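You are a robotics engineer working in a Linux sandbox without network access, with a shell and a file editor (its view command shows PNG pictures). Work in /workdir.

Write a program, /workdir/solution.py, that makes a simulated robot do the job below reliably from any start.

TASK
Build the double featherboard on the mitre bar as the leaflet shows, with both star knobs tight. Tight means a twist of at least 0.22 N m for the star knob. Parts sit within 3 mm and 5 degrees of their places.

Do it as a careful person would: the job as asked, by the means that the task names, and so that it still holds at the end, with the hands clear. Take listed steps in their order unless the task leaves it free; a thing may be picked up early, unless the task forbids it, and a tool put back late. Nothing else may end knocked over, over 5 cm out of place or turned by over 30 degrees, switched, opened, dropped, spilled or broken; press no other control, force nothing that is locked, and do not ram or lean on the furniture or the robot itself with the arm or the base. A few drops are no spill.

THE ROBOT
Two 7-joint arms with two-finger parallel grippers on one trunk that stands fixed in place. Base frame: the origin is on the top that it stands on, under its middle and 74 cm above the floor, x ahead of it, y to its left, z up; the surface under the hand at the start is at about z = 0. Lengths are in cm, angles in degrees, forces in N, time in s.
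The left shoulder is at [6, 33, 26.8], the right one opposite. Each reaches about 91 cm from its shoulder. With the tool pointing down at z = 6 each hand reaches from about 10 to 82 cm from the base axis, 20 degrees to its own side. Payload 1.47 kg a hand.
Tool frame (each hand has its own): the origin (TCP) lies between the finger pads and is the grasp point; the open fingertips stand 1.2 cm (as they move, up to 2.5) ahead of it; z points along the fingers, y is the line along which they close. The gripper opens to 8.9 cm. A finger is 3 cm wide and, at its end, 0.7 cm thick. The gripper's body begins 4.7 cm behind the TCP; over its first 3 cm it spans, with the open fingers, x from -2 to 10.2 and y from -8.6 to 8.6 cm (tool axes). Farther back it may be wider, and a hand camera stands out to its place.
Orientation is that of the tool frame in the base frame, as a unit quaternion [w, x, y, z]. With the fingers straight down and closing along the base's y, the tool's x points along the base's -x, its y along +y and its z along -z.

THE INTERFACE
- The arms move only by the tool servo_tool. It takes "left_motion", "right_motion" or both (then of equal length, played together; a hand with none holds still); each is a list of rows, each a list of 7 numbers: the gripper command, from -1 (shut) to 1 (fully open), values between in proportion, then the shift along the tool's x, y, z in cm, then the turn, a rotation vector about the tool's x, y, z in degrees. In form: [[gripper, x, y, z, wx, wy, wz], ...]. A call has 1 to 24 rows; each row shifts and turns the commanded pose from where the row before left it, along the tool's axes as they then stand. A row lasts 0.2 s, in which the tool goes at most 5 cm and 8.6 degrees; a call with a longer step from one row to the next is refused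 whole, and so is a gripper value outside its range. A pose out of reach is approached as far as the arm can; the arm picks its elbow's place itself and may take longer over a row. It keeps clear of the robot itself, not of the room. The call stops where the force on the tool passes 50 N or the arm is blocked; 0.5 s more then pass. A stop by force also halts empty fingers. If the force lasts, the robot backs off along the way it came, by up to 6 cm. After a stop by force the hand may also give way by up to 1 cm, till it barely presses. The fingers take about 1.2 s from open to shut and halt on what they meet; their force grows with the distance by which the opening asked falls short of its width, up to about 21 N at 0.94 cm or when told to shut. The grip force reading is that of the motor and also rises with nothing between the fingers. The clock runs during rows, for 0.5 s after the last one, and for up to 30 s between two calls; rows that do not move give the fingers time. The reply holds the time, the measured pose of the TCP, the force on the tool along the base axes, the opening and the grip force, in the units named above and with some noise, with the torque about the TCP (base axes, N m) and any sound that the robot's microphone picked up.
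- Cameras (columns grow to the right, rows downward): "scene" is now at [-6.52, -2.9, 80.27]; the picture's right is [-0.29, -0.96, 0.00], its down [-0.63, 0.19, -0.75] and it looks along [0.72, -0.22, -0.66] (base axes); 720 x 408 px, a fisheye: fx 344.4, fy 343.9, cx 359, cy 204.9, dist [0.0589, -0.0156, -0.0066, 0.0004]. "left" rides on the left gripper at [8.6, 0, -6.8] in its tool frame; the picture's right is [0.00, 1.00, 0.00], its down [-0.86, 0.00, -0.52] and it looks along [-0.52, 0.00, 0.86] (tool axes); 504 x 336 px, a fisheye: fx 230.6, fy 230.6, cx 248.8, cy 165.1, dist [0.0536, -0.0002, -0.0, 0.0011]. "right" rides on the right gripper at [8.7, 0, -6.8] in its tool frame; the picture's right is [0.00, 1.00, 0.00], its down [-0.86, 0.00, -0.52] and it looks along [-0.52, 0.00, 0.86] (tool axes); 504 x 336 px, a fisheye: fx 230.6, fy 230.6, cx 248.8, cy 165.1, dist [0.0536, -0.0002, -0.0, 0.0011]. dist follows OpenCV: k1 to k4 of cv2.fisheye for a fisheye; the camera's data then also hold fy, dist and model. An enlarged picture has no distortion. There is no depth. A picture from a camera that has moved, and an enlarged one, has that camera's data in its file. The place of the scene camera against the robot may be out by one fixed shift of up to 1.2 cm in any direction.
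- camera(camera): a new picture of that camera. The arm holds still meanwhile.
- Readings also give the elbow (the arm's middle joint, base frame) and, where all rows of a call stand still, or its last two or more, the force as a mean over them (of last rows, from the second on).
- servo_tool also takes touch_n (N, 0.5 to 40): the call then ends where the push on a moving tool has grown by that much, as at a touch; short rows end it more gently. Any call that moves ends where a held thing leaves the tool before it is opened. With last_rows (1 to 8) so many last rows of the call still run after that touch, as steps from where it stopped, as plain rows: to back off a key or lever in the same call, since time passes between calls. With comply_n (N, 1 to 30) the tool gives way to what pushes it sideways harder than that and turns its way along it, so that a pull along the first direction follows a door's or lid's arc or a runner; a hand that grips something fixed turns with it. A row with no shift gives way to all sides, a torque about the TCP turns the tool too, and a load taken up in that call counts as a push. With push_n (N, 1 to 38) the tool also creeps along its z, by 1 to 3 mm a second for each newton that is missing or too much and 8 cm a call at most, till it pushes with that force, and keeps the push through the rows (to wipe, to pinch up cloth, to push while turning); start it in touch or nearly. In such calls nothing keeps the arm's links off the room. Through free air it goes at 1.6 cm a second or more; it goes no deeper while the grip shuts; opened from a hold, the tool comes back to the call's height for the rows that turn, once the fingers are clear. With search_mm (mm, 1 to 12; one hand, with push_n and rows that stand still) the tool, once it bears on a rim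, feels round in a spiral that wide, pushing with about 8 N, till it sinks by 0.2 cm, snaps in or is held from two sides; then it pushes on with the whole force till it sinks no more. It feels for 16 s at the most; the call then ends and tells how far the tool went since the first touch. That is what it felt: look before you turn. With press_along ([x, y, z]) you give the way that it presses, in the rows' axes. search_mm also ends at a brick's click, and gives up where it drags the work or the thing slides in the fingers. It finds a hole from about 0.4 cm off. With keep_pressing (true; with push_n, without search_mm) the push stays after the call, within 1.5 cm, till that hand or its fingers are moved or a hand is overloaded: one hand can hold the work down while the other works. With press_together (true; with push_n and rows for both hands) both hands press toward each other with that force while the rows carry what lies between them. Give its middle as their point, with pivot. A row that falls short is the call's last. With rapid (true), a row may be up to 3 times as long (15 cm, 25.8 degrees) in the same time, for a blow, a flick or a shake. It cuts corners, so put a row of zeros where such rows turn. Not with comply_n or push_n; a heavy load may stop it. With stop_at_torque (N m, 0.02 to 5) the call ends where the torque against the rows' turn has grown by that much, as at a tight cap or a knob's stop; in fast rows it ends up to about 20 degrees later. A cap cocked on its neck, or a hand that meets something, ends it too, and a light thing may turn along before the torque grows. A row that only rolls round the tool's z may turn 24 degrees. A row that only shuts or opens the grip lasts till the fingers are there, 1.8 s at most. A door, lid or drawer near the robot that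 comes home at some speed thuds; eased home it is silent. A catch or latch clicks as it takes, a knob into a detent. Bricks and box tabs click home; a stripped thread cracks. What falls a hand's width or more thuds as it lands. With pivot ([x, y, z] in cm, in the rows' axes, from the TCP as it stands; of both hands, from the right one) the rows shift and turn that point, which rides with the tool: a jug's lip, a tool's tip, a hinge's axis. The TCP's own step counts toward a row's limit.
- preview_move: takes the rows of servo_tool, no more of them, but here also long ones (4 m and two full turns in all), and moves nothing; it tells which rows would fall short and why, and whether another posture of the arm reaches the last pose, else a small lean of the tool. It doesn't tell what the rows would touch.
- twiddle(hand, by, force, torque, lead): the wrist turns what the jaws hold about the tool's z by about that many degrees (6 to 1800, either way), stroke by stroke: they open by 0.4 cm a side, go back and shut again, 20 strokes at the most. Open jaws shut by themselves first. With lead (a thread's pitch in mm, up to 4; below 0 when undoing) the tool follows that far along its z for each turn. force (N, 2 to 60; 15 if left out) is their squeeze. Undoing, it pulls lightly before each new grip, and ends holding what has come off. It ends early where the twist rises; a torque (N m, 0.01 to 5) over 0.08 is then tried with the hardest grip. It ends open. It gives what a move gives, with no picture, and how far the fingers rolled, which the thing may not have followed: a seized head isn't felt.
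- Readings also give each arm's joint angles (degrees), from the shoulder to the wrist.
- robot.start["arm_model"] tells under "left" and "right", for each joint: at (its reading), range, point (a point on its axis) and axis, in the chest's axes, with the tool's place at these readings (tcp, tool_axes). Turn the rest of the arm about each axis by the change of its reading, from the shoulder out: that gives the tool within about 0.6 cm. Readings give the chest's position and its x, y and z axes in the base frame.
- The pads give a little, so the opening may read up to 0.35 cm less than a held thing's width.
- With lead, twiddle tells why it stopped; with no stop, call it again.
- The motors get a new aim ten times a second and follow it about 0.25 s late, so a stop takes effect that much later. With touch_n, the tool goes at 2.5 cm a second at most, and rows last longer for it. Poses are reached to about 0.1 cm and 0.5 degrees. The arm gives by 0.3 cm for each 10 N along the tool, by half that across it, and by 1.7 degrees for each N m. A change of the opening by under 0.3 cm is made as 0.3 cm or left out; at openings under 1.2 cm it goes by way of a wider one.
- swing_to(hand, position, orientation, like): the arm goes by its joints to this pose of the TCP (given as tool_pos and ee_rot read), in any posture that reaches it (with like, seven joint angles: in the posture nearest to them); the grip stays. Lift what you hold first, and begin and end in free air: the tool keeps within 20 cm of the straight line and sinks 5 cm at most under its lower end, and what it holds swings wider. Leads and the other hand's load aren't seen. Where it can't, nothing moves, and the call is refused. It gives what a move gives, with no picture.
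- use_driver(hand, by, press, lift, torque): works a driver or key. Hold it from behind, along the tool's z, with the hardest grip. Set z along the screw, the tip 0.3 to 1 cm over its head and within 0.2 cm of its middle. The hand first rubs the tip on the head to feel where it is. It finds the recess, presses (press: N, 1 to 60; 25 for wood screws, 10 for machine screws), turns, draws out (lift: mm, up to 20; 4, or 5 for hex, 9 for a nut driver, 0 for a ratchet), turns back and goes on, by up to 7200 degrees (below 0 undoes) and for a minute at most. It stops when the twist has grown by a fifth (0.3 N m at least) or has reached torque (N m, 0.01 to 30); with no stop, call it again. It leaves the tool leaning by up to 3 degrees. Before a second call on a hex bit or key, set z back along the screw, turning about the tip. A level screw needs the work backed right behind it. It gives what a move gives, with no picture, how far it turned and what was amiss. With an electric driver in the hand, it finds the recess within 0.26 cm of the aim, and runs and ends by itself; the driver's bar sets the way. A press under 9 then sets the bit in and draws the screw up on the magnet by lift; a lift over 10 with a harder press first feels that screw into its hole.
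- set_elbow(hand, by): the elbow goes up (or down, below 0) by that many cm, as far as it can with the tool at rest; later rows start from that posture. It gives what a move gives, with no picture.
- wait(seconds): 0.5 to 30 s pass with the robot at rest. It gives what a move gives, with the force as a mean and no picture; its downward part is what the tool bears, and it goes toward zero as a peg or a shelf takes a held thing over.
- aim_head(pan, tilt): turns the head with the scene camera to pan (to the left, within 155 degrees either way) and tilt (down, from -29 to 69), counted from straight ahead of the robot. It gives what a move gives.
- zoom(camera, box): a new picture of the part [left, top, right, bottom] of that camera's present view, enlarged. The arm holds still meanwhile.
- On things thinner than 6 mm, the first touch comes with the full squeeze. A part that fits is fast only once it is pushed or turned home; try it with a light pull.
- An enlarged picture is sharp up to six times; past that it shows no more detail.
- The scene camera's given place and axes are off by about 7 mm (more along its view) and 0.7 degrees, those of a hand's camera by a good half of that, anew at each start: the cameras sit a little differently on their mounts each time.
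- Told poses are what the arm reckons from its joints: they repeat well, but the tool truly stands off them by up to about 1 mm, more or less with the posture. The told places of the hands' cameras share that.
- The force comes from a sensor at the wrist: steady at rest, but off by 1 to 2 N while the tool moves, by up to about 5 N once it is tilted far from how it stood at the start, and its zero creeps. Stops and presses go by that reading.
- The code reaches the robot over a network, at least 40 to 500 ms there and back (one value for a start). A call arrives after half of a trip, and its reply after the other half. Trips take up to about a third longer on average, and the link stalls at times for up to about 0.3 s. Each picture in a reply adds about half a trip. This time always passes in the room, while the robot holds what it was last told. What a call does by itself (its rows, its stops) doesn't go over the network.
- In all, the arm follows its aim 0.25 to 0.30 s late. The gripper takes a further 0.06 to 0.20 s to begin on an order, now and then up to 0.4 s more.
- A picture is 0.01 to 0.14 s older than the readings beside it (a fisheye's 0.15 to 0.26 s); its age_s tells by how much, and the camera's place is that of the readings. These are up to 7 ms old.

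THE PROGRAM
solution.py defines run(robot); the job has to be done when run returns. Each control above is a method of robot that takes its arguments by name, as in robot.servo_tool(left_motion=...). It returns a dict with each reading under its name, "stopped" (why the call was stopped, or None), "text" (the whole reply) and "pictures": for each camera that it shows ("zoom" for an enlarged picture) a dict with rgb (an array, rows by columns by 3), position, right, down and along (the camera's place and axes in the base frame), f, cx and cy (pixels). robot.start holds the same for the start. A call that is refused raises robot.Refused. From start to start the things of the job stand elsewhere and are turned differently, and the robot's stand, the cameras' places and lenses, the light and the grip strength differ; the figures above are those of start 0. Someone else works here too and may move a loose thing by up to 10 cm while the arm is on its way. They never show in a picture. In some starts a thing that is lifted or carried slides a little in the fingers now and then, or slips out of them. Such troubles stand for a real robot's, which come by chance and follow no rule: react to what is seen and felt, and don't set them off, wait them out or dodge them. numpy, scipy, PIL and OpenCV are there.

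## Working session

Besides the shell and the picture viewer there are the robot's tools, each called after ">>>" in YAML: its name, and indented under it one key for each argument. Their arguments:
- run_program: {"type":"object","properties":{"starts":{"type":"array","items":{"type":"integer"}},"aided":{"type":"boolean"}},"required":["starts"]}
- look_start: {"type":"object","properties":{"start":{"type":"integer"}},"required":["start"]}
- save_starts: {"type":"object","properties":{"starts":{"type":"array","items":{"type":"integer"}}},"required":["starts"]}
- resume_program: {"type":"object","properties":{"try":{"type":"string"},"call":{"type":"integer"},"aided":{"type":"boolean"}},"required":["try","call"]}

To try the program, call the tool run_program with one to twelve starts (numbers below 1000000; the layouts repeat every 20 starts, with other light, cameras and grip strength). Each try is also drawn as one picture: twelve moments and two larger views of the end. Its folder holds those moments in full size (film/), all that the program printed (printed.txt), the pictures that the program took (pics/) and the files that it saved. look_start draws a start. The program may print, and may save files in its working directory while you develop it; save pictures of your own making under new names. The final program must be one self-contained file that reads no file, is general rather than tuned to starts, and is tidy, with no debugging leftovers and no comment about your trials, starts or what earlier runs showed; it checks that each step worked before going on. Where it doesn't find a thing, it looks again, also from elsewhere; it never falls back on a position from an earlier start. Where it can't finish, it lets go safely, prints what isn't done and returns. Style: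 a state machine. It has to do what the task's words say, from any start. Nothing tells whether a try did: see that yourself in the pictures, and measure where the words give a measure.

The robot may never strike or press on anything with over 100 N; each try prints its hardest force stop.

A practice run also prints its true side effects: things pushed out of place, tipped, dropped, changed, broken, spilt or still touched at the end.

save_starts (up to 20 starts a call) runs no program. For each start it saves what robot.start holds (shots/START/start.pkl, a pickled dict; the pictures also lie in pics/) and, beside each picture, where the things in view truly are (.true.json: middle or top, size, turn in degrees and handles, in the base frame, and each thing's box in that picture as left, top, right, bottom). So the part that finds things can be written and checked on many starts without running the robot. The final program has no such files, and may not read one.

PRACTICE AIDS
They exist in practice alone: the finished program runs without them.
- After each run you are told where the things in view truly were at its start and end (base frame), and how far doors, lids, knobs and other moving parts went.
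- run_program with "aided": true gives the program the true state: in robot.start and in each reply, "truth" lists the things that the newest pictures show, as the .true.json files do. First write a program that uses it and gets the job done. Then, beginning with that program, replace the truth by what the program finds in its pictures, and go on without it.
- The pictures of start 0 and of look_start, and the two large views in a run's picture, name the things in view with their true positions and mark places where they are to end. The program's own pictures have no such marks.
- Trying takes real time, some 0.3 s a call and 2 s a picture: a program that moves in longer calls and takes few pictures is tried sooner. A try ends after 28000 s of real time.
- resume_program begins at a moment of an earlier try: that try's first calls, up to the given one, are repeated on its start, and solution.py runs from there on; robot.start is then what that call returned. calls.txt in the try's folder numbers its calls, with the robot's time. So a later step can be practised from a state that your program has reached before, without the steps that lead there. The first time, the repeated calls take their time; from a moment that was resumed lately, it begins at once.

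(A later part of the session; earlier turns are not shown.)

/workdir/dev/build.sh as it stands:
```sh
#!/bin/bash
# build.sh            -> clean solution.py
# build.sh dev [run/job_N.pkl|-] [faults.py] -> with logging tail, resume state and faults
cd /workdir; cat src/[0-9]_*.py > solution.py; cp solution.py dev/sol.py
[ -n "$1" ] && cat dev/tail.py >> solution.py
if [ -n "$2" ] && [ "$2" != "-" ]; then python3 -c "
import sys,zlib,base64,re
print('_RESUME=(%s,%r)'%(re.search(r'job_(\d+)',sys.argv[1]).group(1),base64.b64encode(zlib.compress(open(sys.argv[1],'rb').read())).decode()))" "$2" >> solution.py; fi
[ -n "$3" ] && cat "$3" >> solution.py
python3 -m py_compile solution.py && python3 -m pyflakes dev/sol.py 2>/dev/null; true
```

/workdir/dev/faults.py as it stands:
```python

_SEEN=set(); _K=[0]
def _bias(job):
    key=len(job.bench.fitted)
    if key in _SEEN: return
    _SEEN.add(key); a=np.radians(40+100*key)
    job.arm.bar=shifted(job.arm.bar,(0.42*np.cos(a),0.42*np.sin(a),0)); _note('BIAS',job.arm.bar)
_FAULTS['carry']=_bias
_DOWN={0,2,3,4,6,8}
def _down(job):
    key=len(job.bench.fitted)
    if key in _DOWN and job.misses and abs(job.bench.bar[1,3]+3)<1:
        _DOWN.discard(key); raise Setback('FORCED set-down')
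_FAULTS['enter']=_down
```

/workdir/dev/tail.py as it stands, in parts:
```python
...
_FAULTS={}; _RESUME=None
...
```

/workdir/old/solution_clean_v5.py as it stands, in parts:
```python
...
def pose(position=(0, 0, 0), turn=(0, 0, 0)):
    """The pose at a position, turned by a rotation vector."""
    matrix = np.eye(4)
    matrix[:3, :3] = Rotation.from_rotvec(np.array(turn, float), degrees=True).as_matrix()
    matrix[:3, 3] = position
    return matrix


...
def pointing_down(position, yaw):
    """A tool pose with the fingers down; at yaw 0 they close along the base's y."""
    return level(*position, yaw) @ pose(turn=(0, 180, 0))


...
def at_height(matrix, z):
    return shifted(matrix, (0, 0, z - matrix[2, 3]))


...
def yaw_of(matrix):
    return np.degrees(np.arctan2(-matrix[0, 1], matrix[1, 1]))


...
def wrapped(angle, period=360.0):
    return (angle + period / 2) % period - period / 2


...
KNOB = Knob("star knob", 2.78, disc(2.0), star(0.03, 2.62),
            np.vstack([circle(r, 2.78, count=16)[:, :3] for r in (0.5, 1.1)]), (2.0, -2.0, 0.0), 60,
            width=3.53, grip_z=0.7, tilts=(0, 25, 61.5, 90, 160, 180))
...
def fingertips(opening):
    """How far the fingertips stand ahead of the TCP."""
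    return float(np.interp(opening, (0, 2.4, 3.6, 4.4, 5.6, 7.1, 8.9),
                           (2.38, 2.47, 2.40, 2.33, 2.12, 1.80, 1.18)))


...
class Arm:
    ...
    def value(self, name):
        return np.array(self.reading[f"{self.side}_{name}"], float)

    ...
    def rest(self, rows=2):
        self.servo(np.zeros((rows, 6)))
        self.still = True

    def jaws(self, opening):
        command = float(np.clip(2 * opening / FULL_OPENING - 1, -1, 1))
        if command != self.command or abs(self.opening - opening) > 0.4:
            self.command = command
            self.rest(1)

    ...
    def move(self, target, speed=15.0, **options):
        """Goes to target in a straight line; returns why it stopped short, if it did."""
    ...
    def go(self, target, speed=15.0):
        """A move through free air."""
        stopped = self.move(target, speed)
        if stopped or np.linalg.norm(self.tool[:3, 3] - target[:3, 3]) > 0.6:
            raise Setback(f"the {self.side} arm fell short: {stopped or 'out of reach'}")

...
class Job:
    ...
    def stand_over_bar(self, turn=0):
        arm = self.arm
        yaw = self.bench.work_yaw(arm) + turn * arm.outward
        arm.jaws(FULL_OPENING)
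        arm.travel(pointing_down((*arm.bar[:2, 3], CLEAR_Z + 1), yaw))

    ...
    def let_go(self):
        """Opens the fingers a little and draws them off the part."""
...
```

>>> run_program:
  starts: [9000,9003,9005,9008,9014,9016,9001,9004,9010,9012,9015,9017]

```text
start 9000: the program ran to its end; ended at 907 s after 378 calls; force stops 0; side effects: none; picture: runs/077_start9000/film.png
truly, at the start (base frame, cm): walnut comb middle [41.7, 26.3, 2.8], turned -86.0 degrees; maple comb middle [41.7, -22.8, 2.8], turned -93.0 degrees; clamp strap middle [40.5, 2.0, 3.2], turned -90.0 degrees; spacer middle [31.5, 22.0, 3.1], turned -90.0 degrees; thick washer middle [25.0, 22.0, 3.3], turned -90.0 degrees; spacer middle [31.5, 28.0, 3.1], turned -90.0 degrees; thick washer middle [25.0, 28.0, 3.3], turned -90.0 degrees; star knob middle [29.5, -18.0, 3.4], turned -90.0 degrees; star knob middle [29.5, -25.5, 3.4], turned -90.0 degrees; mitre bar middle [28.5, 2.0, 6.1], turned -90.0 degrees; featherboard kit board middle [34.5, 2.0, 1.8], turned -90.0 degrees; featherboard leaflet middle [63.6, 7.9, 13.3], turned -88.0 degrees
truly, at the end (base frame, cm): walnut comb middle [29.7, 1.2, 3.7], turned -89.0 degrees; maple comb middle [29.6, 1.2, 7.5], turned -89.0 degrees; clamp strap middle [28.4, 1.9, 8.7], turned -89.0 degrees; spacer middle [28.5, -2.5, 5.6], turned -89.0 degrees; thick washer middle [28.5, -2.5, 9.2], turned -88.0 degrees; spacer middle [28.4, 6.5, 5.6], turned -89.0 degrees; thick washer middle [28.4, 6.4, 9.2], turned -109.0 degrees; star knob middle [28.4, 6.4, 10.8], turned 95.0 degrees; star knob middle [28.6, -2.6, 10.8], turned 92.0 degrees; mitre bar middle [28.5, 1.9, 6.1], turned -89.0 degrees; featherboard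 kit board middle [34.5, 2.0, 1.8], turned -90.0 degrees; featherboard leaflet middle [63.6, 7.9, 13.3], turned -88.0 degrees
walnut comb fitted
spacer fitted
spacer fitted
maple comb fitted
clamp strap fitted
thick washer fitted
thick washer fitted
star knob fitted
star knob fitted
the featherboard is built

start 9003: the program ran to its end; ended at 962 s after 382 calls; force stops 0; side effects: none; picture: runs/077_start9003/film.png
truly, at the start (base frame, cm): walnut comb middle [41.8, 31.3, 2.8], turned -86.0 degrees; maple comb middle [41.7, -17.9, 2.8], turned -93.0 degrees; clamp strap middle [40.5, 7.0, 3.2], turned -90.0 degrees; spacer middle [31.5, 27.0, 3.1], turned -90.0 degrees; thick washer middle [25.0, 27.0, 3.3], turned -90.0 degrees; spacer middle [31.5, 33.0, 3.1], turned -90.0 degrees; thick washer middle [25.0, 33.0, 3.3], turned -90.0 degrees; star knob middle [29.5, -13.0, 3.4], turned -90.0 degrees; star knob middle [29.5, -20.5, 3.4], turned -90.0 degrees; featherboard leaflet middle [62.8, 8.5, 13.3], turned -90.0 degrees; featherboard kit board middle [34.5, 7.0, 1.8], turned -90.0 degrees; mitre bar middle [28.5, 7.0, 6.1], turned -90.0 degrees
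truly, at the end (base frame, cm): walnut comb middle [29.7, 6.2, 3.7], turned -91.0 degrees; maple comb middle [29.6, 6.1, 7.5], turned -91.0 degrees; clamp strap middle [28.4, 7.0, 8.7], turned -91.0 degrees; spacer middle [28.5, 2.4, 5.6], turned -91.0 degrees; thick washer middle [28.5, 2.5, 9.2], turned -112.0 degrees; spacer middle [28.5, 11.5, 5.6], turned -91.0 degrees; thick washer middle [28.5, 11.5, 9.2], turned -68.0 degrees; star knob middle [28.6, 11.4, 10.8], turned 93.0 degrees; star knob middle [28.4, 2.4, 10.8], turned 93.0 degrees; mitre bar middle [28.5, 6.9, 6.1], turned -91.0 degrees; featherboard kit board middle [34.5, 7.0, 1.8], turned -90.0 degrees; featherboard leaflet middle [62.8, 8.5, 13.3], turned -90.0 degrees
walnut comb fitted
spacer fitted
spacer fitted
maple comb fitted
clamp strap fitted
thick washer fitted
thick washer fitted
star knob fitted
star knob fitted
the featherboard is built

start 9005: the program ran to its end; ended at 825 s after 374 calls; force stops 0; side effects: none; picture: runs/077_start9005/film.png
truly, at the start (base frame, cm): walnut comb middle [41.8, 26.3, 2.8], turned -86.0 degrees; maple comb middle [41.7, -22.9, 2.8], turned -93.0 degrees; clamp strap middle [40.5, 2.0, 3.2], turned -90.0 degrees; spacer middle [31.5, 22.0, 3.1], turned -90.0 degrees; thick washer middle [25.0, 22.0, 3.3], turned -90.0 degrees; spacer middle [31.5, 28.0, 3.1], turned -90.0 degrees; thick washer middle [25.0, 28.0, 3.3], turned -90.0 degrees; star knob middle [29.5, -18.0, 3.4], turned -90.0 degrees; star knob middle [29.5, -25.5, 3.4], turned -90.0 degrees; featherboard leaflet middle [63.5, 0.5, 13.3], turned -92.0 degrees; featherboard kit board middle [34.5, 2.0, 1.8], turned -90.0 degrees; mitre bar middle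 [28.5, 2.0, 6.1], turned -90.0 degrees
truly, at the end (base frame, cm): walnut comb middle [29.7, 1.2, 3.7], turned -90.0 degrees; maple comb middle [29.6, 1.1, 7.5], turned -90.0 degrees; clamp strap middle [28.4, 1.9, 8.7], turned -90.0 degrees; spacer middle [28.5, -2.6, 5.6], turned -90.0 degrees; thick washer middle [28.6, -2.6, 9.2], turned -86.0 degrees; spacer middle [28.4, 6.4, 5.6], turned -90.0 degrees; thick washer middle [28.4, 6.4, 9.2], turned -113.0 degrees; star knob middle [28.4, 6.4, 10.8], turned 93.0 degrees; star knob middle [28.5, -2.6, 10.8], turned 93.0 degrees; mitre bar middle [28.5, 1.9, 6.1], turned -89.0 degrees; featherboard kit board middle [34.5, 2.0, 1.8], turned -90.0 degrees; featherboard leaflet middle [63.5, 0.5, 13.3], turned -92.0 degrees
walnut comb fitted
spacer fitted
spacer fitted
maple comb fitted
clamp strap fitted
thick washer fitted
thick washer fitted
star knob fitted
star knob fitted
the featherboard is built

start 9008: the program ran to its end; ended at 889 s after 380 calls; force stops 0; side effects: none; picture: runs/077_start9008/film.png
truly, at the start (base frame, cm): walnut comb middle [41.7, 16.3, 2.8], turned -86.0 degrees; maple comb middle [41.7, -32.8, 2.8], turned -93.0 degrees; clamp strap middle [40.5, -8.0, 3.2], turned -90.0 degrees; spacer middle [31.5, 12.0, 3.1], turned -90.0 degrees; thick washer middle [25.0, 12.0, 3.3], turned -90.0 degrees; spacer middle [31.5, 18.0, 3.1], turned -90.0 degrees; thick washer middle [25.0, 18.0, 3.3], turned -90.0 degrees; star knob middle [29.5, -28.0, 3.4], turned -90.0 degrees; star knob middle [29.5, -35.5, 3.4], turned -90.0 degrees; mitre bar middle [28.5, -8.0, 6.1], turned -90.0 degrees; featherboard kit board middle [34.5, -8.0, 1.8], turned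 -90.0 degrees; featherboard leaflet middle [63.1, -6.7, 13.3], turned -86.0 degrees
truly, at the end (base frame, cm): walnut comb middle [29.7, -8.8, 3.7], turned -89.0 degrees; maple comb middle [29.7, -8.9, 7.5], turned -89.0 degrees; clamp strap middle [28.5, -8.0, 8.7], turned -89.0 degrees; spacer middle [28.5, -12.6, 5.6], turned -89.0 degrees; thick washer middle [28.6, -12.6, 9.2], turned -87.0 degrees; spacer middle [28.4, -3.6, 5.6], turned -89.0 degrees; thick washer middle [28.4, -3.6, 9.2], turned -89.0 degrees; star knob middle [28.4, -3.6, 10.8], turned 93.0 degrees; star knob middle [28.6, -12.6, 10.8], turned 92.0 degrees; mitre bar middle [28.5, -8.1, 6.1], turned -89.0 degrees; featherboard kit board middle [34.5, -8.0, 1.8], turned -90.0 degrees; featherboard leaflet middle [63.1, -6.7, 13.3], turned -86.0 degrees
walnut comb fitted
spacer fitted
spacer fitted
maple comb fitted
clamp strap fitted
thick washer fitted
thick washer fitted
star knob fitted
star knob fitted
the featherboard is built

start 9014: the program ran to its end; ended at 892 s after 382 calls; force stops 0; side effects: none; picture: runs/077_start9014/film.png
truly, at the start (base frame, cm): walnut comb middle [41.7, 11.3, 2.8], turned -86.0 degrees; maple comb middle [41.7, -37.8, 2.8], turned -93.0 degrees; clamp strap middle [40.5, -13.0, 3.2], turned -90.0 degrees; spacer middle [31.5, 7.0, 3.1], turned -90.0 degrees; thick washer middle [25.0, 7.0, 3.3], turned -90.0 degrees; spacer middle [31.5, 13.0, 3.1], turned -90.0 degrees; thick washer middle [25.0, 13.0, 3.3], turned -90.0 degrees; star knob middle [29.5, -33.0, 3.4], turned -90.0 degrees; star knob middle [29.5, -40.5, 3.4], turned -90.0 degrees; featherboard leaflet middle [63.4, -14.9, 13.3], turned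 -92.0 degrees; featherboard kit board middle [34.5, -13.0, 1.8], turned -90.0 degrees; mitre bar middle [28.5, -13.0, 6.1], turned -90.0 degrees
truly, at the end (base frame, cm): walnut comb middle [29.7, -13.6, 3.7], turned -89.0 degrees; maple comb middle [29.7, -13.6, 7.5], turned -89.0 degrees; clamp strap middle [28.5, -12.8, 8.7], turned -89.0 degrees; spacer middle [28.5, -17.3, 5.6], turned -89.0 degrees; thick washer middle [28.6, -17.4, 9.2], turned -89.0 degrees; spacer middle [28.4, -8.3, 5.6], turned -89.0 degrees; thick washer middle [28.5, -8.4, 9.2], turned -89.0 degrees; star knob middle [28.4, -8.4, 10.8], turned 94.0 degrees; star knob middle [28.6, -17.4, 10.8], turned 91.0 degrees; mitre bar middle [28.5, -12.9, 6.1], turned -89.0 degrees; featherboard kit board middle [34.5, -13.0, 1.8], turned -90.0 degrees; featherboard leaflet middle [63.4, -14.9, 13.3], turned -92.0 degrees
walnut comb fitted
spacer fitted
spacer fitted
maple comb fitted
clamp strap fitted
thick washer fitted
thick washer fitted
star knob fitted
star knob fitted
the featherboard is built

start 9016: the program ran to its end; ended at 818 s after 377 calls; force stops 0; side effects: none; picture: runs/077_start9016/film.png
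truly, at the start (base frame, cm): walnut comb middle [41.7, 16.3, 2.8], turned -86.0 degrees; maple comb middle [41.7, -32.8, 2.8], turned -93.0 degrees; clamp strap middle [40.5, -8.0, 3.2], turned -90.0 degrees; spacer middle [31.5, 12.0, 3.1], turned -90.0 degrees; thick washer middle [25.0, 12.0, 3.3], turned -90.0 degrees; spacer middle [31.5, 18.0, 3.1], turned -90.0 degrees; thick washer middle [25.0, 18.0, 3.3], turned -90.0 degrees; star knob middle [29.5, -28.0, 3.4], turned -90.0 degrees; star knob middle [29.5, -35.5, 3.4], turned -90.0 degrees; featherboard kit board middle [34.5, -8.0, 1.8], turned -90.0 degrees; mitre bar middle [28.5, -8.0, 6.1], turned -90.0 degrees; featherboard leaflet middle [63.1, -10.7, 13.3], turned -92.0 degrees
truly, at the end (base frame, cm): walnut comb middle [29.7, -8.9, 3.7], turned -89.0 degrees; maple comb middle [29.7, -8.9, 7.5], turned -89.0 degrees; clamp strap middle [28.5, -8.1, 8.7], turned -89.0 degrees; spacer middle [28.6, -12.6, 5.6], turned -89.0 degrees; thick washer middle [28.6, -12.6, 9.2], turned -88.0 degrees; spacer middle [28.5, -3.5, 5.6], turned -90.0 degrees; thick washer middle [28.5, -3.6, 9.2], turned -90.0 degrees; star knob middle [28.4, -3.6, 10.8], turned 96.0 degrees; star knob middle [28.6, -12.6, 10.8], turned 93.0 degrees; mitre bar middle [28.5, -8.1, 6.1], turned -89.0 degrees; featherboard kit board middle [34.5, -8.0, 1.8], turned -90.0 degrees; featherboard leaflet middle [63.1, -10.7, 13.3], turned -92.0 degrees
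walnut comb fitted
spacer fitted
spacer fitted
maple comb fitted
clamp strap fitted
thick washer fitted
thick washer fitted
star knob fitted
star knob fitted
the featherboard is built

start 9001: the program ran to its end; ended at 857 s after 406 calls; force stops 0; side effects: none; picture: runs/077_start9001/film.png
truly, at the start (base frame, cm): walnut comb middle [41.7, 21.3, 2.8], turned -86.0 degrees; maple comb middle [41.7, -27.8, 2.8], turned -93.0 degrees; clamp strap middle [40.5, -3.0, 3.2], turned -90.0 degrees; spacer middle [31.5, 17.0, 3.1], turned -90.0 degrees; thick washer middle [25.0, 17.0, 3.3], turned -90.0 degrees; spacer middle [31.5, 23.0, 3.1], turned -90.0 degrees; thick washer middle [25.0, 23.0, 3.3], turned -90.0 degrees; star knob middle [29.5, -23.0, 3.4], turned -90.0 degrees; star knob middle [29.5, -30.5, 3.4], turned -90.0 degrees; mitre bar middle [28.5, -3.0, 6.1], turned -90.0 degrees; featherboard kit board middle [34.5, -3.0, 1.8], turned -90.0 degrees; featherboard leaflet middle [64.1, 7.0, 13.3], turned -91.0 degrees
truly, at the end (base frame, cm): walnut comb middle [29.7, -3.7, 3.7], turned -89.0 degrees; maple comb middle [29.7, -3.7, 7.5], turned -89.0 degrees; clamp strap middle [28.4, -2.9, 8.7], turned -89.0 degrees; spacer middle [28.5, -7.4, 5.6], turned -89.0 degrees; thick washer middle [28.5, -7.4, 9.2], turned -36.0 degrees; spacer middle [28.4, 1.6, 5.6], turned 23.0 degrees; thick washer middle [28.4, 1.5, 9.2], turned -81.0 degrees; star knob middle [28.4, 1.5, 10.8], turned 100.0 degrees; star knob middle [28.6, -7.5, 10.8], turned 92.0 degrees; mitre bar middle [28.5, -3.0, 6.1], turned -89.0 degrees; featherboard kit board middle [34.5, -3.0, 1.8], turned -90.0 degrees; featherboard leaflet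 middle [64.1, 7.0, 13.3], turned -91.0 degrees
walnut comb fitted
spacer fitted
the spacer slipped in the fingers or out of them
the spacer has moved
spacer fitted
maple comb fitted
clamp strap fitted
thick washer fitted
thick washer fitted
star knob fitted
star knob fitted
the featherboard is built

start 9004: the program ran to its end; ended at 820 s after 375 calls; force stops 0; side effects: none; picture: runs/077_start9004/film.png
truly, at the start (base frame, cm): walnut comb middle [41.7, 21.3, 2.8], turned -86.0 degrees; maple comb middle [41.7, -27.8, 2.8], turned -93.0 degrees; clamp strap middle [40.5, -3.0, 3.2], turned -90.0 degrees; spacer middle [31.5, 17.0, 3.1], turned -90.0 degrees; thick washer middle [25.0, 17.0, 3.3], turned -90.0 degrees; spacer middle [31.5, 23.0, 3.1], turned -90.0 degrees; thick washer middle [25.0, 23.0, 3.3], turned -90.0 degrees; star knob middle [29.5, -23.0, 3.4], turned -90.0 degrees; star knob middle [29.5, -30.5, 3.4], turned -90.0 degrees; mitre bar middle [28.5, -3.0, 6.1], turned -90.0 degrees; featherboard kit board middle [34.5, -3.0, 1.8], turned -90.0 degrees; featherboard leaflet middle [62.9, -2.6, 13.3], turned -91.0 degrees
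truly, at the end (base frame, cm): walnut comb middle [29.7, -3.7, 3.7], turned -89.0 degrees; maple comb middle [29.6, -3.7, 7.5], turned -89.0 degrees; clamp strap middle [28.4, -2.9, 8.7], turned -89.0 degrees; spacer middle [28.6, -7.4, 5.6], turned -89.0 degrees; thick washer middle [28.6, -7.4, 9.2], turned -88.0 degrees; spacer middle [28.5, 1.6, 5.6], turned -89.0 degrees; thick washer middle [28.4, 1.5, 9.2], turned -90.0 degrees; star knob middle [28.4, 1.6, 10.8], turned 95.0 degrees; star knob middle [28.6, -7.4, 10.8], turned 94.0 degrees; mitre bar middle [28.5, -2.9, 6.1], turned -89.0 degrees; featherboard kit board middle [34.5, -3.0, 1.8], turned -90.0 degrees; featherboard leaflet middle [62.9, -2.6, 13.3], turned -91.0 degrees
walnut comb fitted
spacer fitted
spacer fitted
maple comb fitted
clamp strap fitted
thick washer fitted
thick washer fitted
star knob fitted
star knob fitted
the featherboard is built

start 9010: the program ran to its end; ended at 852 s after 383 calls; force stops 0; side effects: none; picture: runs/077_start9010/film.png
truly, at the start (base frame, cm): walnut comb middle [41.8, 21.3, 2.8], turned -86.0 degrees; maple comb middle [41.7, -27.9, 2.8], turned -93.0 degrees; clamp strap middle [40.5, -3.0, 3.2], turned -90.0 degrees; spacer middle [31.5, 17.0, 3.1], turned -90.0 degrees; thick washer middle [25.0, 17.0, 3.3], turned -90.0 degrees; spacer middle [31.5, 23.0, 3.1], turned -90.0 degrees; thick washer middle [25.0, 23.0, 3.3], turned -90.0 degrees; star knob middle [29.5, -23.0, 3.4], turned -90.0 degrees; star knob middle [29.5, -30.5, 3.4], turned -90.0 degrees; mitre bar middle [28.5, -3.0, 6.1], turned -90.0 degrees; featherboard kit board middle [34.5, -3.0, 1.8], turned -90.0 degrees; featherboard leaflet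 middle [64.2, -2.8, 13.3], turned -90.0 degrees
truly, at the end (base frame, cm): walnut comb middle [29.7, -3.8, 3.7], turned -89.0 degrees; maple comb middle [29.7, -3.8, 7.5], turned -89.0 degrees; clamp strap middle [28.5, -3.0, 8.7], turned -89.0 degrees; spacer middle [28.6, -7.5, 5.6], turned -89.0 degrees; thick washer middle [28.5, -7.6, 9.2], turned -92.0 degrees; spacer middle [28.4, 1.5, 5.6], turned -89.0 degrees; thick washer middle [28.4, 1.4, 9.2], turned -90.0 degrees; star knob middle [28.4, 1.4, 10.8], turned 97.0 degrees; star knob middle [28.6, -7.6, 10.8], turned 93.0 degrees; mitre bar middle [28.5, -3.1, 6.1], turned -89.0 degrees; featherboard kit board middle [34.5, -3.0, 1.8], turned -90.0 degrees; featherboard leaflet middle [64.2, -2.8, 13.3], turned -90.0 degrees
the walnut comb does not lie as it seemed
the walnut comb has moved
walnut comb fitted
spacer fitted
spacer fitted
maple comb fitted
clamp strap fitted
thick washer fitted
thick washer fitted
star knob fitted
star knob fitted
the featherboard is built

start 9012: the program ran to its end; ended at 917 s after 375 calls; force stops 0; side effects: none; picture: runs/077_start9012/film.png
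truly, at the start (base frame, cm): walnut comb middle [41.8, 21.3, 2.8], turned -86.0 degrees; maple comb middle [41.7, -27.9, 2.8], turned -93.0 degrees; clamp strap middle [40.5, -3.0, 3.2], turned -90.0 degrees; spacer middle [31.5, 17.0, 3.1], turned -90.0 degrees; thick washer middle [25.0, 17.0, 3.3], turned -90.0 degrees; spacer middle [31.5, 23.0, 3.1], turned -90.0 degrees; thick washer middle [25.0, 23.0, 3.3], turned -90.0 degrees; star knob middle [29.5, -23.0, 3.4], turned -90.0 degrees; star knob middle [29.5, -30.5, 3.4], turned -90.0 degrees; mitre bar middle [28.5, -3.0, 6.1], turned -90.0 degrees; featherboard kit board middle [34.5, -3.0, 1.8], turned -90.0 degrees; featherboard leaflet middle [63.6, -6.7, 13.3], turned -89.0 degrees
truly, at the end (base frame, cm): walnut comb middle [29.7, -3.7, 3.7], turned -89.0 degrees; maple comb middle [29.6, -3.8, 7.5], turned -89.0 degrees; clamp strap middle [28.4, -3.0, 8.7], turned -89.0 degrees; spacer middle [28.6, -7.5, 5.6], turned -88.0 degrees; thick washer middle [28.6, -7.5, 9.2], turned -86.0 degrees; spacer middle [28.4, 1.5, 5.6], turned -88.0 degrees; thick washer middle [28.4, 1.5, 9.2], turned -88.0 degrees; star knob middle [28.4, 1.5, 10.8], turned 95.0 degrees; star knob middle [28.6, -7.5, 10.8], turned 92.0 degrees; mitre bar middle [28.5, -3.0, 6.1], turned -89.0 degrees; featherboard kit board middle [34.5, -3.0, 1.8], turned -90.0 degrees; featherboard leaflet middle [63.6, -6.7, 13.3], turned -89.0 degrees
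walnut comb fitted
spacer fitted
spacer fitted
maple comb fitted
clamp strap fitted
thick washer fitted
thick washer fitted
star knob fitted
star knob fitted
the featherboard is built

start 9015: the program ran to its end; ended at 941 s after 373 calls; force stops 0; side effects: none; picture: runs/077_start9015/film.png
truly, at the start (base frame, cm): walnut comb middle [41.8, 21.3, 2.8], turned -86.0 degrees; maple comb middle [41.7, -27.9, 2.8], turned -93.0 degrees; clamp strap middle [40.5, -3.0, 3.2], turned -90.0 degrees; spacer middle [31.5, 17.0, 3.1], turned -90.0 degrees; thick washer middle [25.0, 17.0, 3.3], turned -90.0 degrees; spacer middle [31.5, 23.0, 3.1], turned -90.0 degrees; thick washer middle [25.0, 23.0, 3.3], turned -90.0 degrees; star knob middle [29.5, -23.0, 3.4], turned -90.0 degrees; star knob middle [29.5, -30.5, 3.4], turned -90.0 degrees; mitre bar middle [28.5, -3.0, 6.1], turned -90.0 degrees; featherboard kit board middle [34.5, -3.0, 1.8], turned -90.0 degrees; featherboard leaflet middle [63.7, -4.5, 13.3], turned -91.0 degrees
truly, at the end (base frame, cm): walnut comb middle [29.8, -3.8, 3.7], turned -89.0 degrees; maple comb middle [29.6, -3.8, 7.5], turned -89.0 degrees; clamp strap middle [28.5, -3.0, 8.7], turned -89.0 degrees; spacer middle [28.5, -7.5, 5.6], turned -89.0 degrees; thick washer middle [28.5, -7.5, 9.2], turned -89.0 degrees; spacer middle [28.4, 1.5, 5.6], turned -90.0 degrees; thick washer middle [28.4, 1.4, 9.2], turned -90.0 degrees; star knob middle [28.4, 1.5, 10.8], turned 98.0 degrees; star knob middle [28.6, -7.5, 10.8], turned 91.0 degrees; mitre bar middle [28.5, -3.0, 6.1], turned -89.0 degrees; featherboard kit board middle [34.5, -3.0, 1.8], turned -90.0 degrees; featherboard leaflet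 middle [63.7, -4.5, 13.3], turned -91.0 degrees
walnut comb fitted
spacer fitted
spacer fitted
maple comb fitted
clamp strap fitted
thick washer fitted
thick washer fitted
star knob fitted
star knob fitted
the featherboard is built

start 9017: the program ran to its end; ended at 838 s after 376 calls; force stops 0; side effects: none; picture: runs/077_start9017/film.png
truly, at the start (base frame, cm): walnut comb middle [41.7, 21.3, 2.8], turned -86.0 degrees; maple comb middle [41.7, -27.8, 2.8], turned -93.0 degrees; clamp strap middle [40.5, -3.0, 3.2], turned -90.0 degrees; spacer middle [31.5, 17.0, 3.1], turned -90.0 degrees; thick washer middle [25.0, 17.0, 3.3], turned -90.0 degrees; spacer middle [31.5, 23.0, 3.1], turned -90.0 degrees; thick washer middle [25.0, 23.0, 3.3], turned -90.0 degrees; star knob middle [29.5, -23.0, 3.4], turned -90.0 degrees; star knob middle [29.5, -30.5, 3.4], turned -90.0 degrees; mitre bar middle [28.5, -3.0, 6.1], turned -90.0 degrees; featherboard kit board middle [34.5, -3.0, 1.8], turned -90.0 degrees; featherboard leaflet middle [64.1, -9.7, 13.3], turned -90.0 degrees
truly, at the end (base frame, cm): walnut comb middle [29.7, -3.8, 3.7], turned -89.0 degrees; maple comb middle [29.6, -3.8, 7.5], turned -89.0 degrees; clamp strap middle [28.4, -3.0, 8.7], turned -89.0 degrees; spacer middle [28.6, -7.5, 5.6], turned -89.0 degrees; thick washer middle [28.5, -7.4, 9.2], turned -91.0 degrees; spacer middle [28.5, 1.5, 5.6], turned -89.0 degrees; thick washer middle [28.4, 1.5, 9.2], turned -90.0 degrees; star knob middle [28.4, 1.5, 10.8], turned 94.0 degrees; star knob middle [28.6, -7.5, 10.8], turned 91.0 degrees; mitre bar middle [28.5, -3.0, 6.1], turned -89.0 degrees; featherboard kit board middle [34.5, -3.0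, 1.8], turned -90.0 degrees; featherboard leaflet middle [64.1, -9.7, 13.3], turned -90.0 degrees
walnut comb fitted
spacer fitted
spacer fitted
maple comb fitted
clamp strap fitted
thick washer fitted
thick washer fitted
star knob fitted
star knob fitted
the featherboard is built
```

View /workdir/runs/077_start9001/film.png

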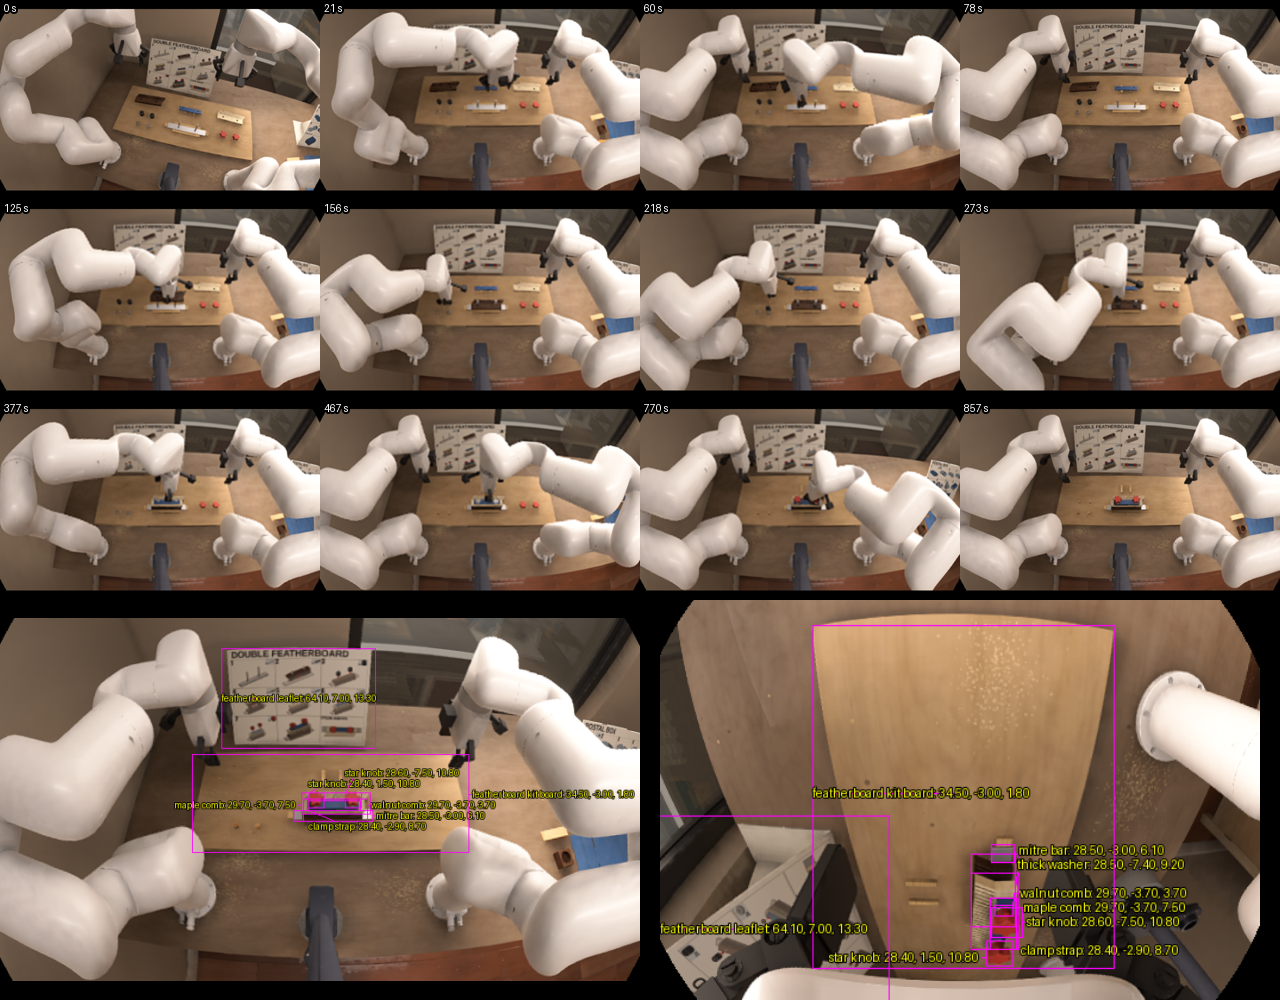

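```bash
cd /workdir; cmp solution.py old/solution_clean_v5.py && cmp solution.py runs/077_start9001/solution.py && echo same; ls runs/077_start9001/film | head -20; ls runs/077_start9001/pics | tail -4
```

```text
same
00_0s.png
01_21s.png
02_60s.png
03_78s.png
04_125s.png
05_156s.png
06_218s.png
07_273s.png
08_377s.png
09_467s.png
10_770s.png
11_857s.png
429_zoom.json
429_zoom.png
452_zoom.json
452_zoom.png
```

```bash
cd /workdir; ls -t runs | grep "^06[5-8]"; wc -l runs/067*/solution.py runs/066*/solution.py; tail -45 runs/067*/solution.py | cut -c1-220; cat runs/067*/printed.txt | cut -c1-220 | head -30; tail -2 runs/077_start9001/calls.txt
```

```text
068_start8512
067_start8512
066_start8512
065_start8512
  1996 runs/067_start8512/solution.py
  1990 runs/066_start8512/solution.py
  3986 total
        def f(**k):
            r=getattr(s._r,n)(**k); _N[0]+=1
            if 'left_elbow' in r:
                h=k.get('hand') or ('left' if 'left_motion' in k else 'right')
                s.elbow=max(s.elbow,r['left_elbow'][1]) if _N[0]>8 else 0
                _print(_N[0],n,h,r['t'],r[h+'_tool_pos'],'F',r[h+'_ft_force'],'T',r[h+'_wrist_torque'],'w',r[h+'_gripper_width'],'e',r[h+'_elbow'][1],'j4',r[h+'_joint angles'][3],'j7',r[h+'_joint angles'][6],'g',r[h+'_fi
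            else: _print(_N[0],n,k,file=s.f,flush=True)
            if 'truth' in r and n=='zoom': _print('   truth',[(t['name'],t['centre'],t['yaw'],t['tilt']) for t in r['truth'] if 'board' not in t['name']],file=s.f,flush=True)
            return r
        return f
_FAULTS={}; _RESUME=None
def run(robot):
    s=_Spy(robot)
    if _RESUME:
        _N[0]=_RESUME[0]; j=_dec(_pk.loads(_z.decompress(_b64.b64decode(_RESUME[1]))),s,{}); Job.find_bar=Job.choose
        for a in j.arms: a.__dict__.setdefault('bumps',0)
        j.setbacks=(Setback,s.Refused)
        j.bench.__dict__.update({k:v for k,v in Bench().__dict__.items() if k not in j.bench.__dict__})
    else: j=Job(s)
    _J[0]=j; j.run(); print('max left elbow y',s.elbow)
_RESUME=(524,'eJzdXAlcTN3fr7QpUoTwoIgsSdNeyp2EI6SSKEpNNTVlamqaJPTIvpV1rFlKhSyRLVm6kzWyZ8tOREIhO/Wec+/caTqX53n83+3/vj3PR3fO9/zO+Z3vbznn/u6dUtRXDfRWoX5S1bgiaWqz4aIQKbwMkwZKe6Wq88TR8ehKoJLazFUcLRWooWYNsShEJEHdxNK50nnSVPX4yD
def _test(j):
    for a in j.arms: a.command=1.0; a.rest(); a.aim=a.tool
    arm=j.arms[1]; j.arm=arm
    for x,y,kyaw in ((28.4,1.5,106+90),(28.5,-7.5,87+90)):
        j.stand_over_bar()
        place=level(x,y,9.43,kyaw)
        yaw=yaw_of(arm.aim)+wrapped(kyaw+90-yaw_of(arm.aim),60)
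        tool=pointing_down((x,y,place[2,3]+KNOB.grip_z+fingertips(KNOB.width)),yaw)
        arm.jaws(KNOB.width+1.2); arm.go(at_height(tool,16)); arm.move(tool,2.0,touch_n=4.0); arm.rest(4)
        _print('zero',arm.value('wrist_torque'))
        arm.jaws(0); arm.rest(4)
        y0=yaw_of(arm.tool)
        for sign,n in ((-1,12),(1,30)):
            out=[]
            for i in range(n):
                arm.move(arm.aim@pose(turn=(0,0,3.0*sign)),1)
                t=[]
                for k in range(2): arm.rest(2); t.append(arm.value('wrist_torque')[2])
                out.append('%.0f:%.2f/%.2f'%(wrapped(y0-yaw_of(arm.tool)),*t))
                if abs(np.mean(t))>0.9 or 'crack' in arm.reading['text']: break
            _print(y,'w',arm.opening,' '.join(out))
        j.let_go(); j.stand_over_bar()
    return j.finish
_FAULTS['choose']=_test
zero [ 0.   -0.02  0.  ]
1.5 w 3.52 -3:-0.14/-0.09 -6:-0.16/-0.09 -9:-0.20/-0.11 -12:-0.14/-0.09 -15:-0.08/-0.06 -17:-0.10/-0.06 -21:-0.06/-0.05 -24:-0.05/-0.05 -27:-0.06/-0.05 -29:-0.04/-0.04 -33:-0.04/-0.03 -36:-0.04/-0.03
1.5 w 3.92 -33:0.06/0.04 -30:0.05/0.05 -27:0.07/0.06 -24:0.08/0.06 -21:0.10/0.08 -18:0.09/0.08 -15:0.13/0.09 -12:0.14/0.10 -9:0.18/0.12 -6:0.23/0.19 -3:0.26/0.19 -0:0.26/0.20 3:0.29/0.13 6:0.48/0.37 9:0.33/0.30 12:0.65/0
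zero [0.02 0.03 0.  ]
-7.5 w 3.52 -3:-0.30/-0.19 -6:-0.20/-0.15 -9:-0.22/-0.12 -12:-0.32/-0.17 -15:-0.13/-0.08 -18:-0.11/-0.08 -21:-0.09/-0.06 -24:-0.08/-0.06 -27:-0.06/-0.04 -30:-0.06/-0.06 -33:-0.04/-0.04 -36:-0.06/-0.05
-7.5 w 3.96 -33:0.06/0.04 -30:0.05/0.05 -27:0.08/0.06 -24:0.05/0.04 -21:0.10/0.08 -18:0.13/0.09 -15:0.16/0.10 -12:0.16/0.11 -9:0.24/0.17 -6:0.25/0.16 -3:0.29/0.23 -1:0.29/0.19 3:0.36/0.37 6:0.57/0.18 8:0.39/0.44 11:0.65/
the featherboard is built
max left elbow y 25.9
405 853.3 s servo_tool
406 856.7 s swing_to
```

```bash
cd /workdir; cat > dev/f_tq.py <<'EOF'

def _test(j):
    for a in j.arms: a.command=1.0; a.rest(); a.aim=a.tool
    arm=j.arms[1]; j.arm=arm
    def yaws():
        r=arm.robot.camera(camera='scene'); r2=arm.robot.camera(camera='right')
        return sorted({(t['centre'][1],t['yaw']) for t in r['truth']+r2['truth'] if t['name']=='star knob'})
    for x,y,kyaw in ((28.4,1.5,100+90),(28.6,-7.5,92+90)):
        j.stand_over_bar(); _print('before',yaws())
        yaw=yaw_of(arm.aim)+wrapped(kyaw+90-yaw_of(arm.aim),60)
        tool=pointing_down((x,y,9.43+KNOB.grip_z+fingertips(KNOB.width)),yaw)
        for limit in (0.24,0.32):
            arm.jaws(KNOB.width+1.2); arm.go(at_height(tool,16)); arm.move(tool,2.0,touch_n=4.0); arm.rest(4)
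            zero=arm.value('wrist_torque')[2]
            arm.jaws(0); arm.rest(4); out=[]
            for i in range(25):
                arm.move(arm.aim@pose(turn=(0,0,0.7)),1); arm.rest(2)
                out.append(arm.value('wrist_torque')[2]-zero)
                if out[-1]>limit: break
            j.let_go(); j.stand_over_bar()
            _print(y,'torque',' '.join('%.2f'%t for t in out),'->',yaws())
    return j.finish
_FAULTS['choose']=_test
EOF
P=$(ls -t runs/076_start8907/job_*.pkl | sed 's/.*job_//;s/.pkl//' | sort -n | tail -1); dev/build.sh dev runs/076_start8907/job_$P.pkl dev/f_tq.py
```

```text
(no output)
```

>>> resume_program:
  try: "077_start9001"
  call: 406
  aided: true

```text
start 9001: the program ran to its end; ended at 952 s after 88 calls; force stops 0; side effects: none; picture: runs/078_start9001/film.png
truly, at the start (base frame, cm): walnut comb middle [41.7, 21.3, 2.8], turned -86.0 degrees; maple comb middle [41.7, -27.8, 2.8], turned -93.0 degrees; clamp strap middle [40.5, -3.0, 3.2], turned -90.0 degrees; spacer middle [31.5, 17.0, 3.1], turned -90.0 degrees; thick washer middle [25.0, 17.0, 3.3], turned -90.0 degrees; spacer middle [31.5, 23.0, 3.1], turned -90.0 degrees; thick washer middle [25.0, 23.0, 3.3], turned -90.0 degrees; star knob middle [29.5, -23.0, 3.4], turned -90.0 degrees; star knob middle [29.5, -30.5, 3.4], turned -90.0 degrees; mitre bar middle [28.5, -3.0, 6.1], turned -90.0 degrees; featherboard kit board middle [34.5, -3.0, 1.8], turned -90.0 degrees; featherboard leaflet middle [64.1, 7.0, 13.3], turned -91.0 degrees
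truly, at the end (base frame, cm): walnut comb middle [29.7, -3.8, 3.7], turned -91.0 degrees; maple comb middle [29.7, -3.8, 7.5], turned -90.0 degrees; clamp strap middle [28.4, -3.0, 8.7], turned -91.0 degrees; spacer middle [28.4, -7.5, 5.6], turned -90.0 degrees; thick washer middle [28.4, -7.5, 9.2], turned -37.0 degrees; spacer middle [28.5, 1.5, 5.6], turned 22.0 degrees; thick washer middle [28.5, 1.5, 9.2], turned -82.0 degrees; star knob middle [28.6, 1.5, 10.8], turned 97.0 degrees; star knob middle [28.4, -7.5, 10.8], turned 90.0 degrees; mitre bar middle [28.5, -3.0, 6.1], turned -91.0 degrees; featherboard kit board middle [34.5, -3.0, 1.8], turned -90.0 degrees; featherboard leaflet middle [64.1, 7.0, 13.3], turned -91.0 degrees
before [(-7.5, 92.0), (1.5, 100.0)]
1.5 torque 0.15 0.18 0.25 -> [(-7.5, 91.0), (1.5, 98.0)]
1.5 torque 0.15 0.22 0.26 0.31 0.36 -> [(-7.5, 91.0), (1.5, 97.0)]
before [(-7.5, 91.0), (1.5, 97.0)]
-7.5 torque 0.18 0.35 -> [(-7.5, 90.0), (1.5, 97.0)]
-7.5 torque 0.27 0.21 0.37 -> [(-7.5, 90.0), (1.5, 97.0)]
the featherboard is built
max left elbow y 25.9
```

```bash
cd /workdir; cp old/solution_clean_v5.py solution.py; cmp solution.py runs/077_start9001/solution.py && echo restored
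```

```text
restored
```

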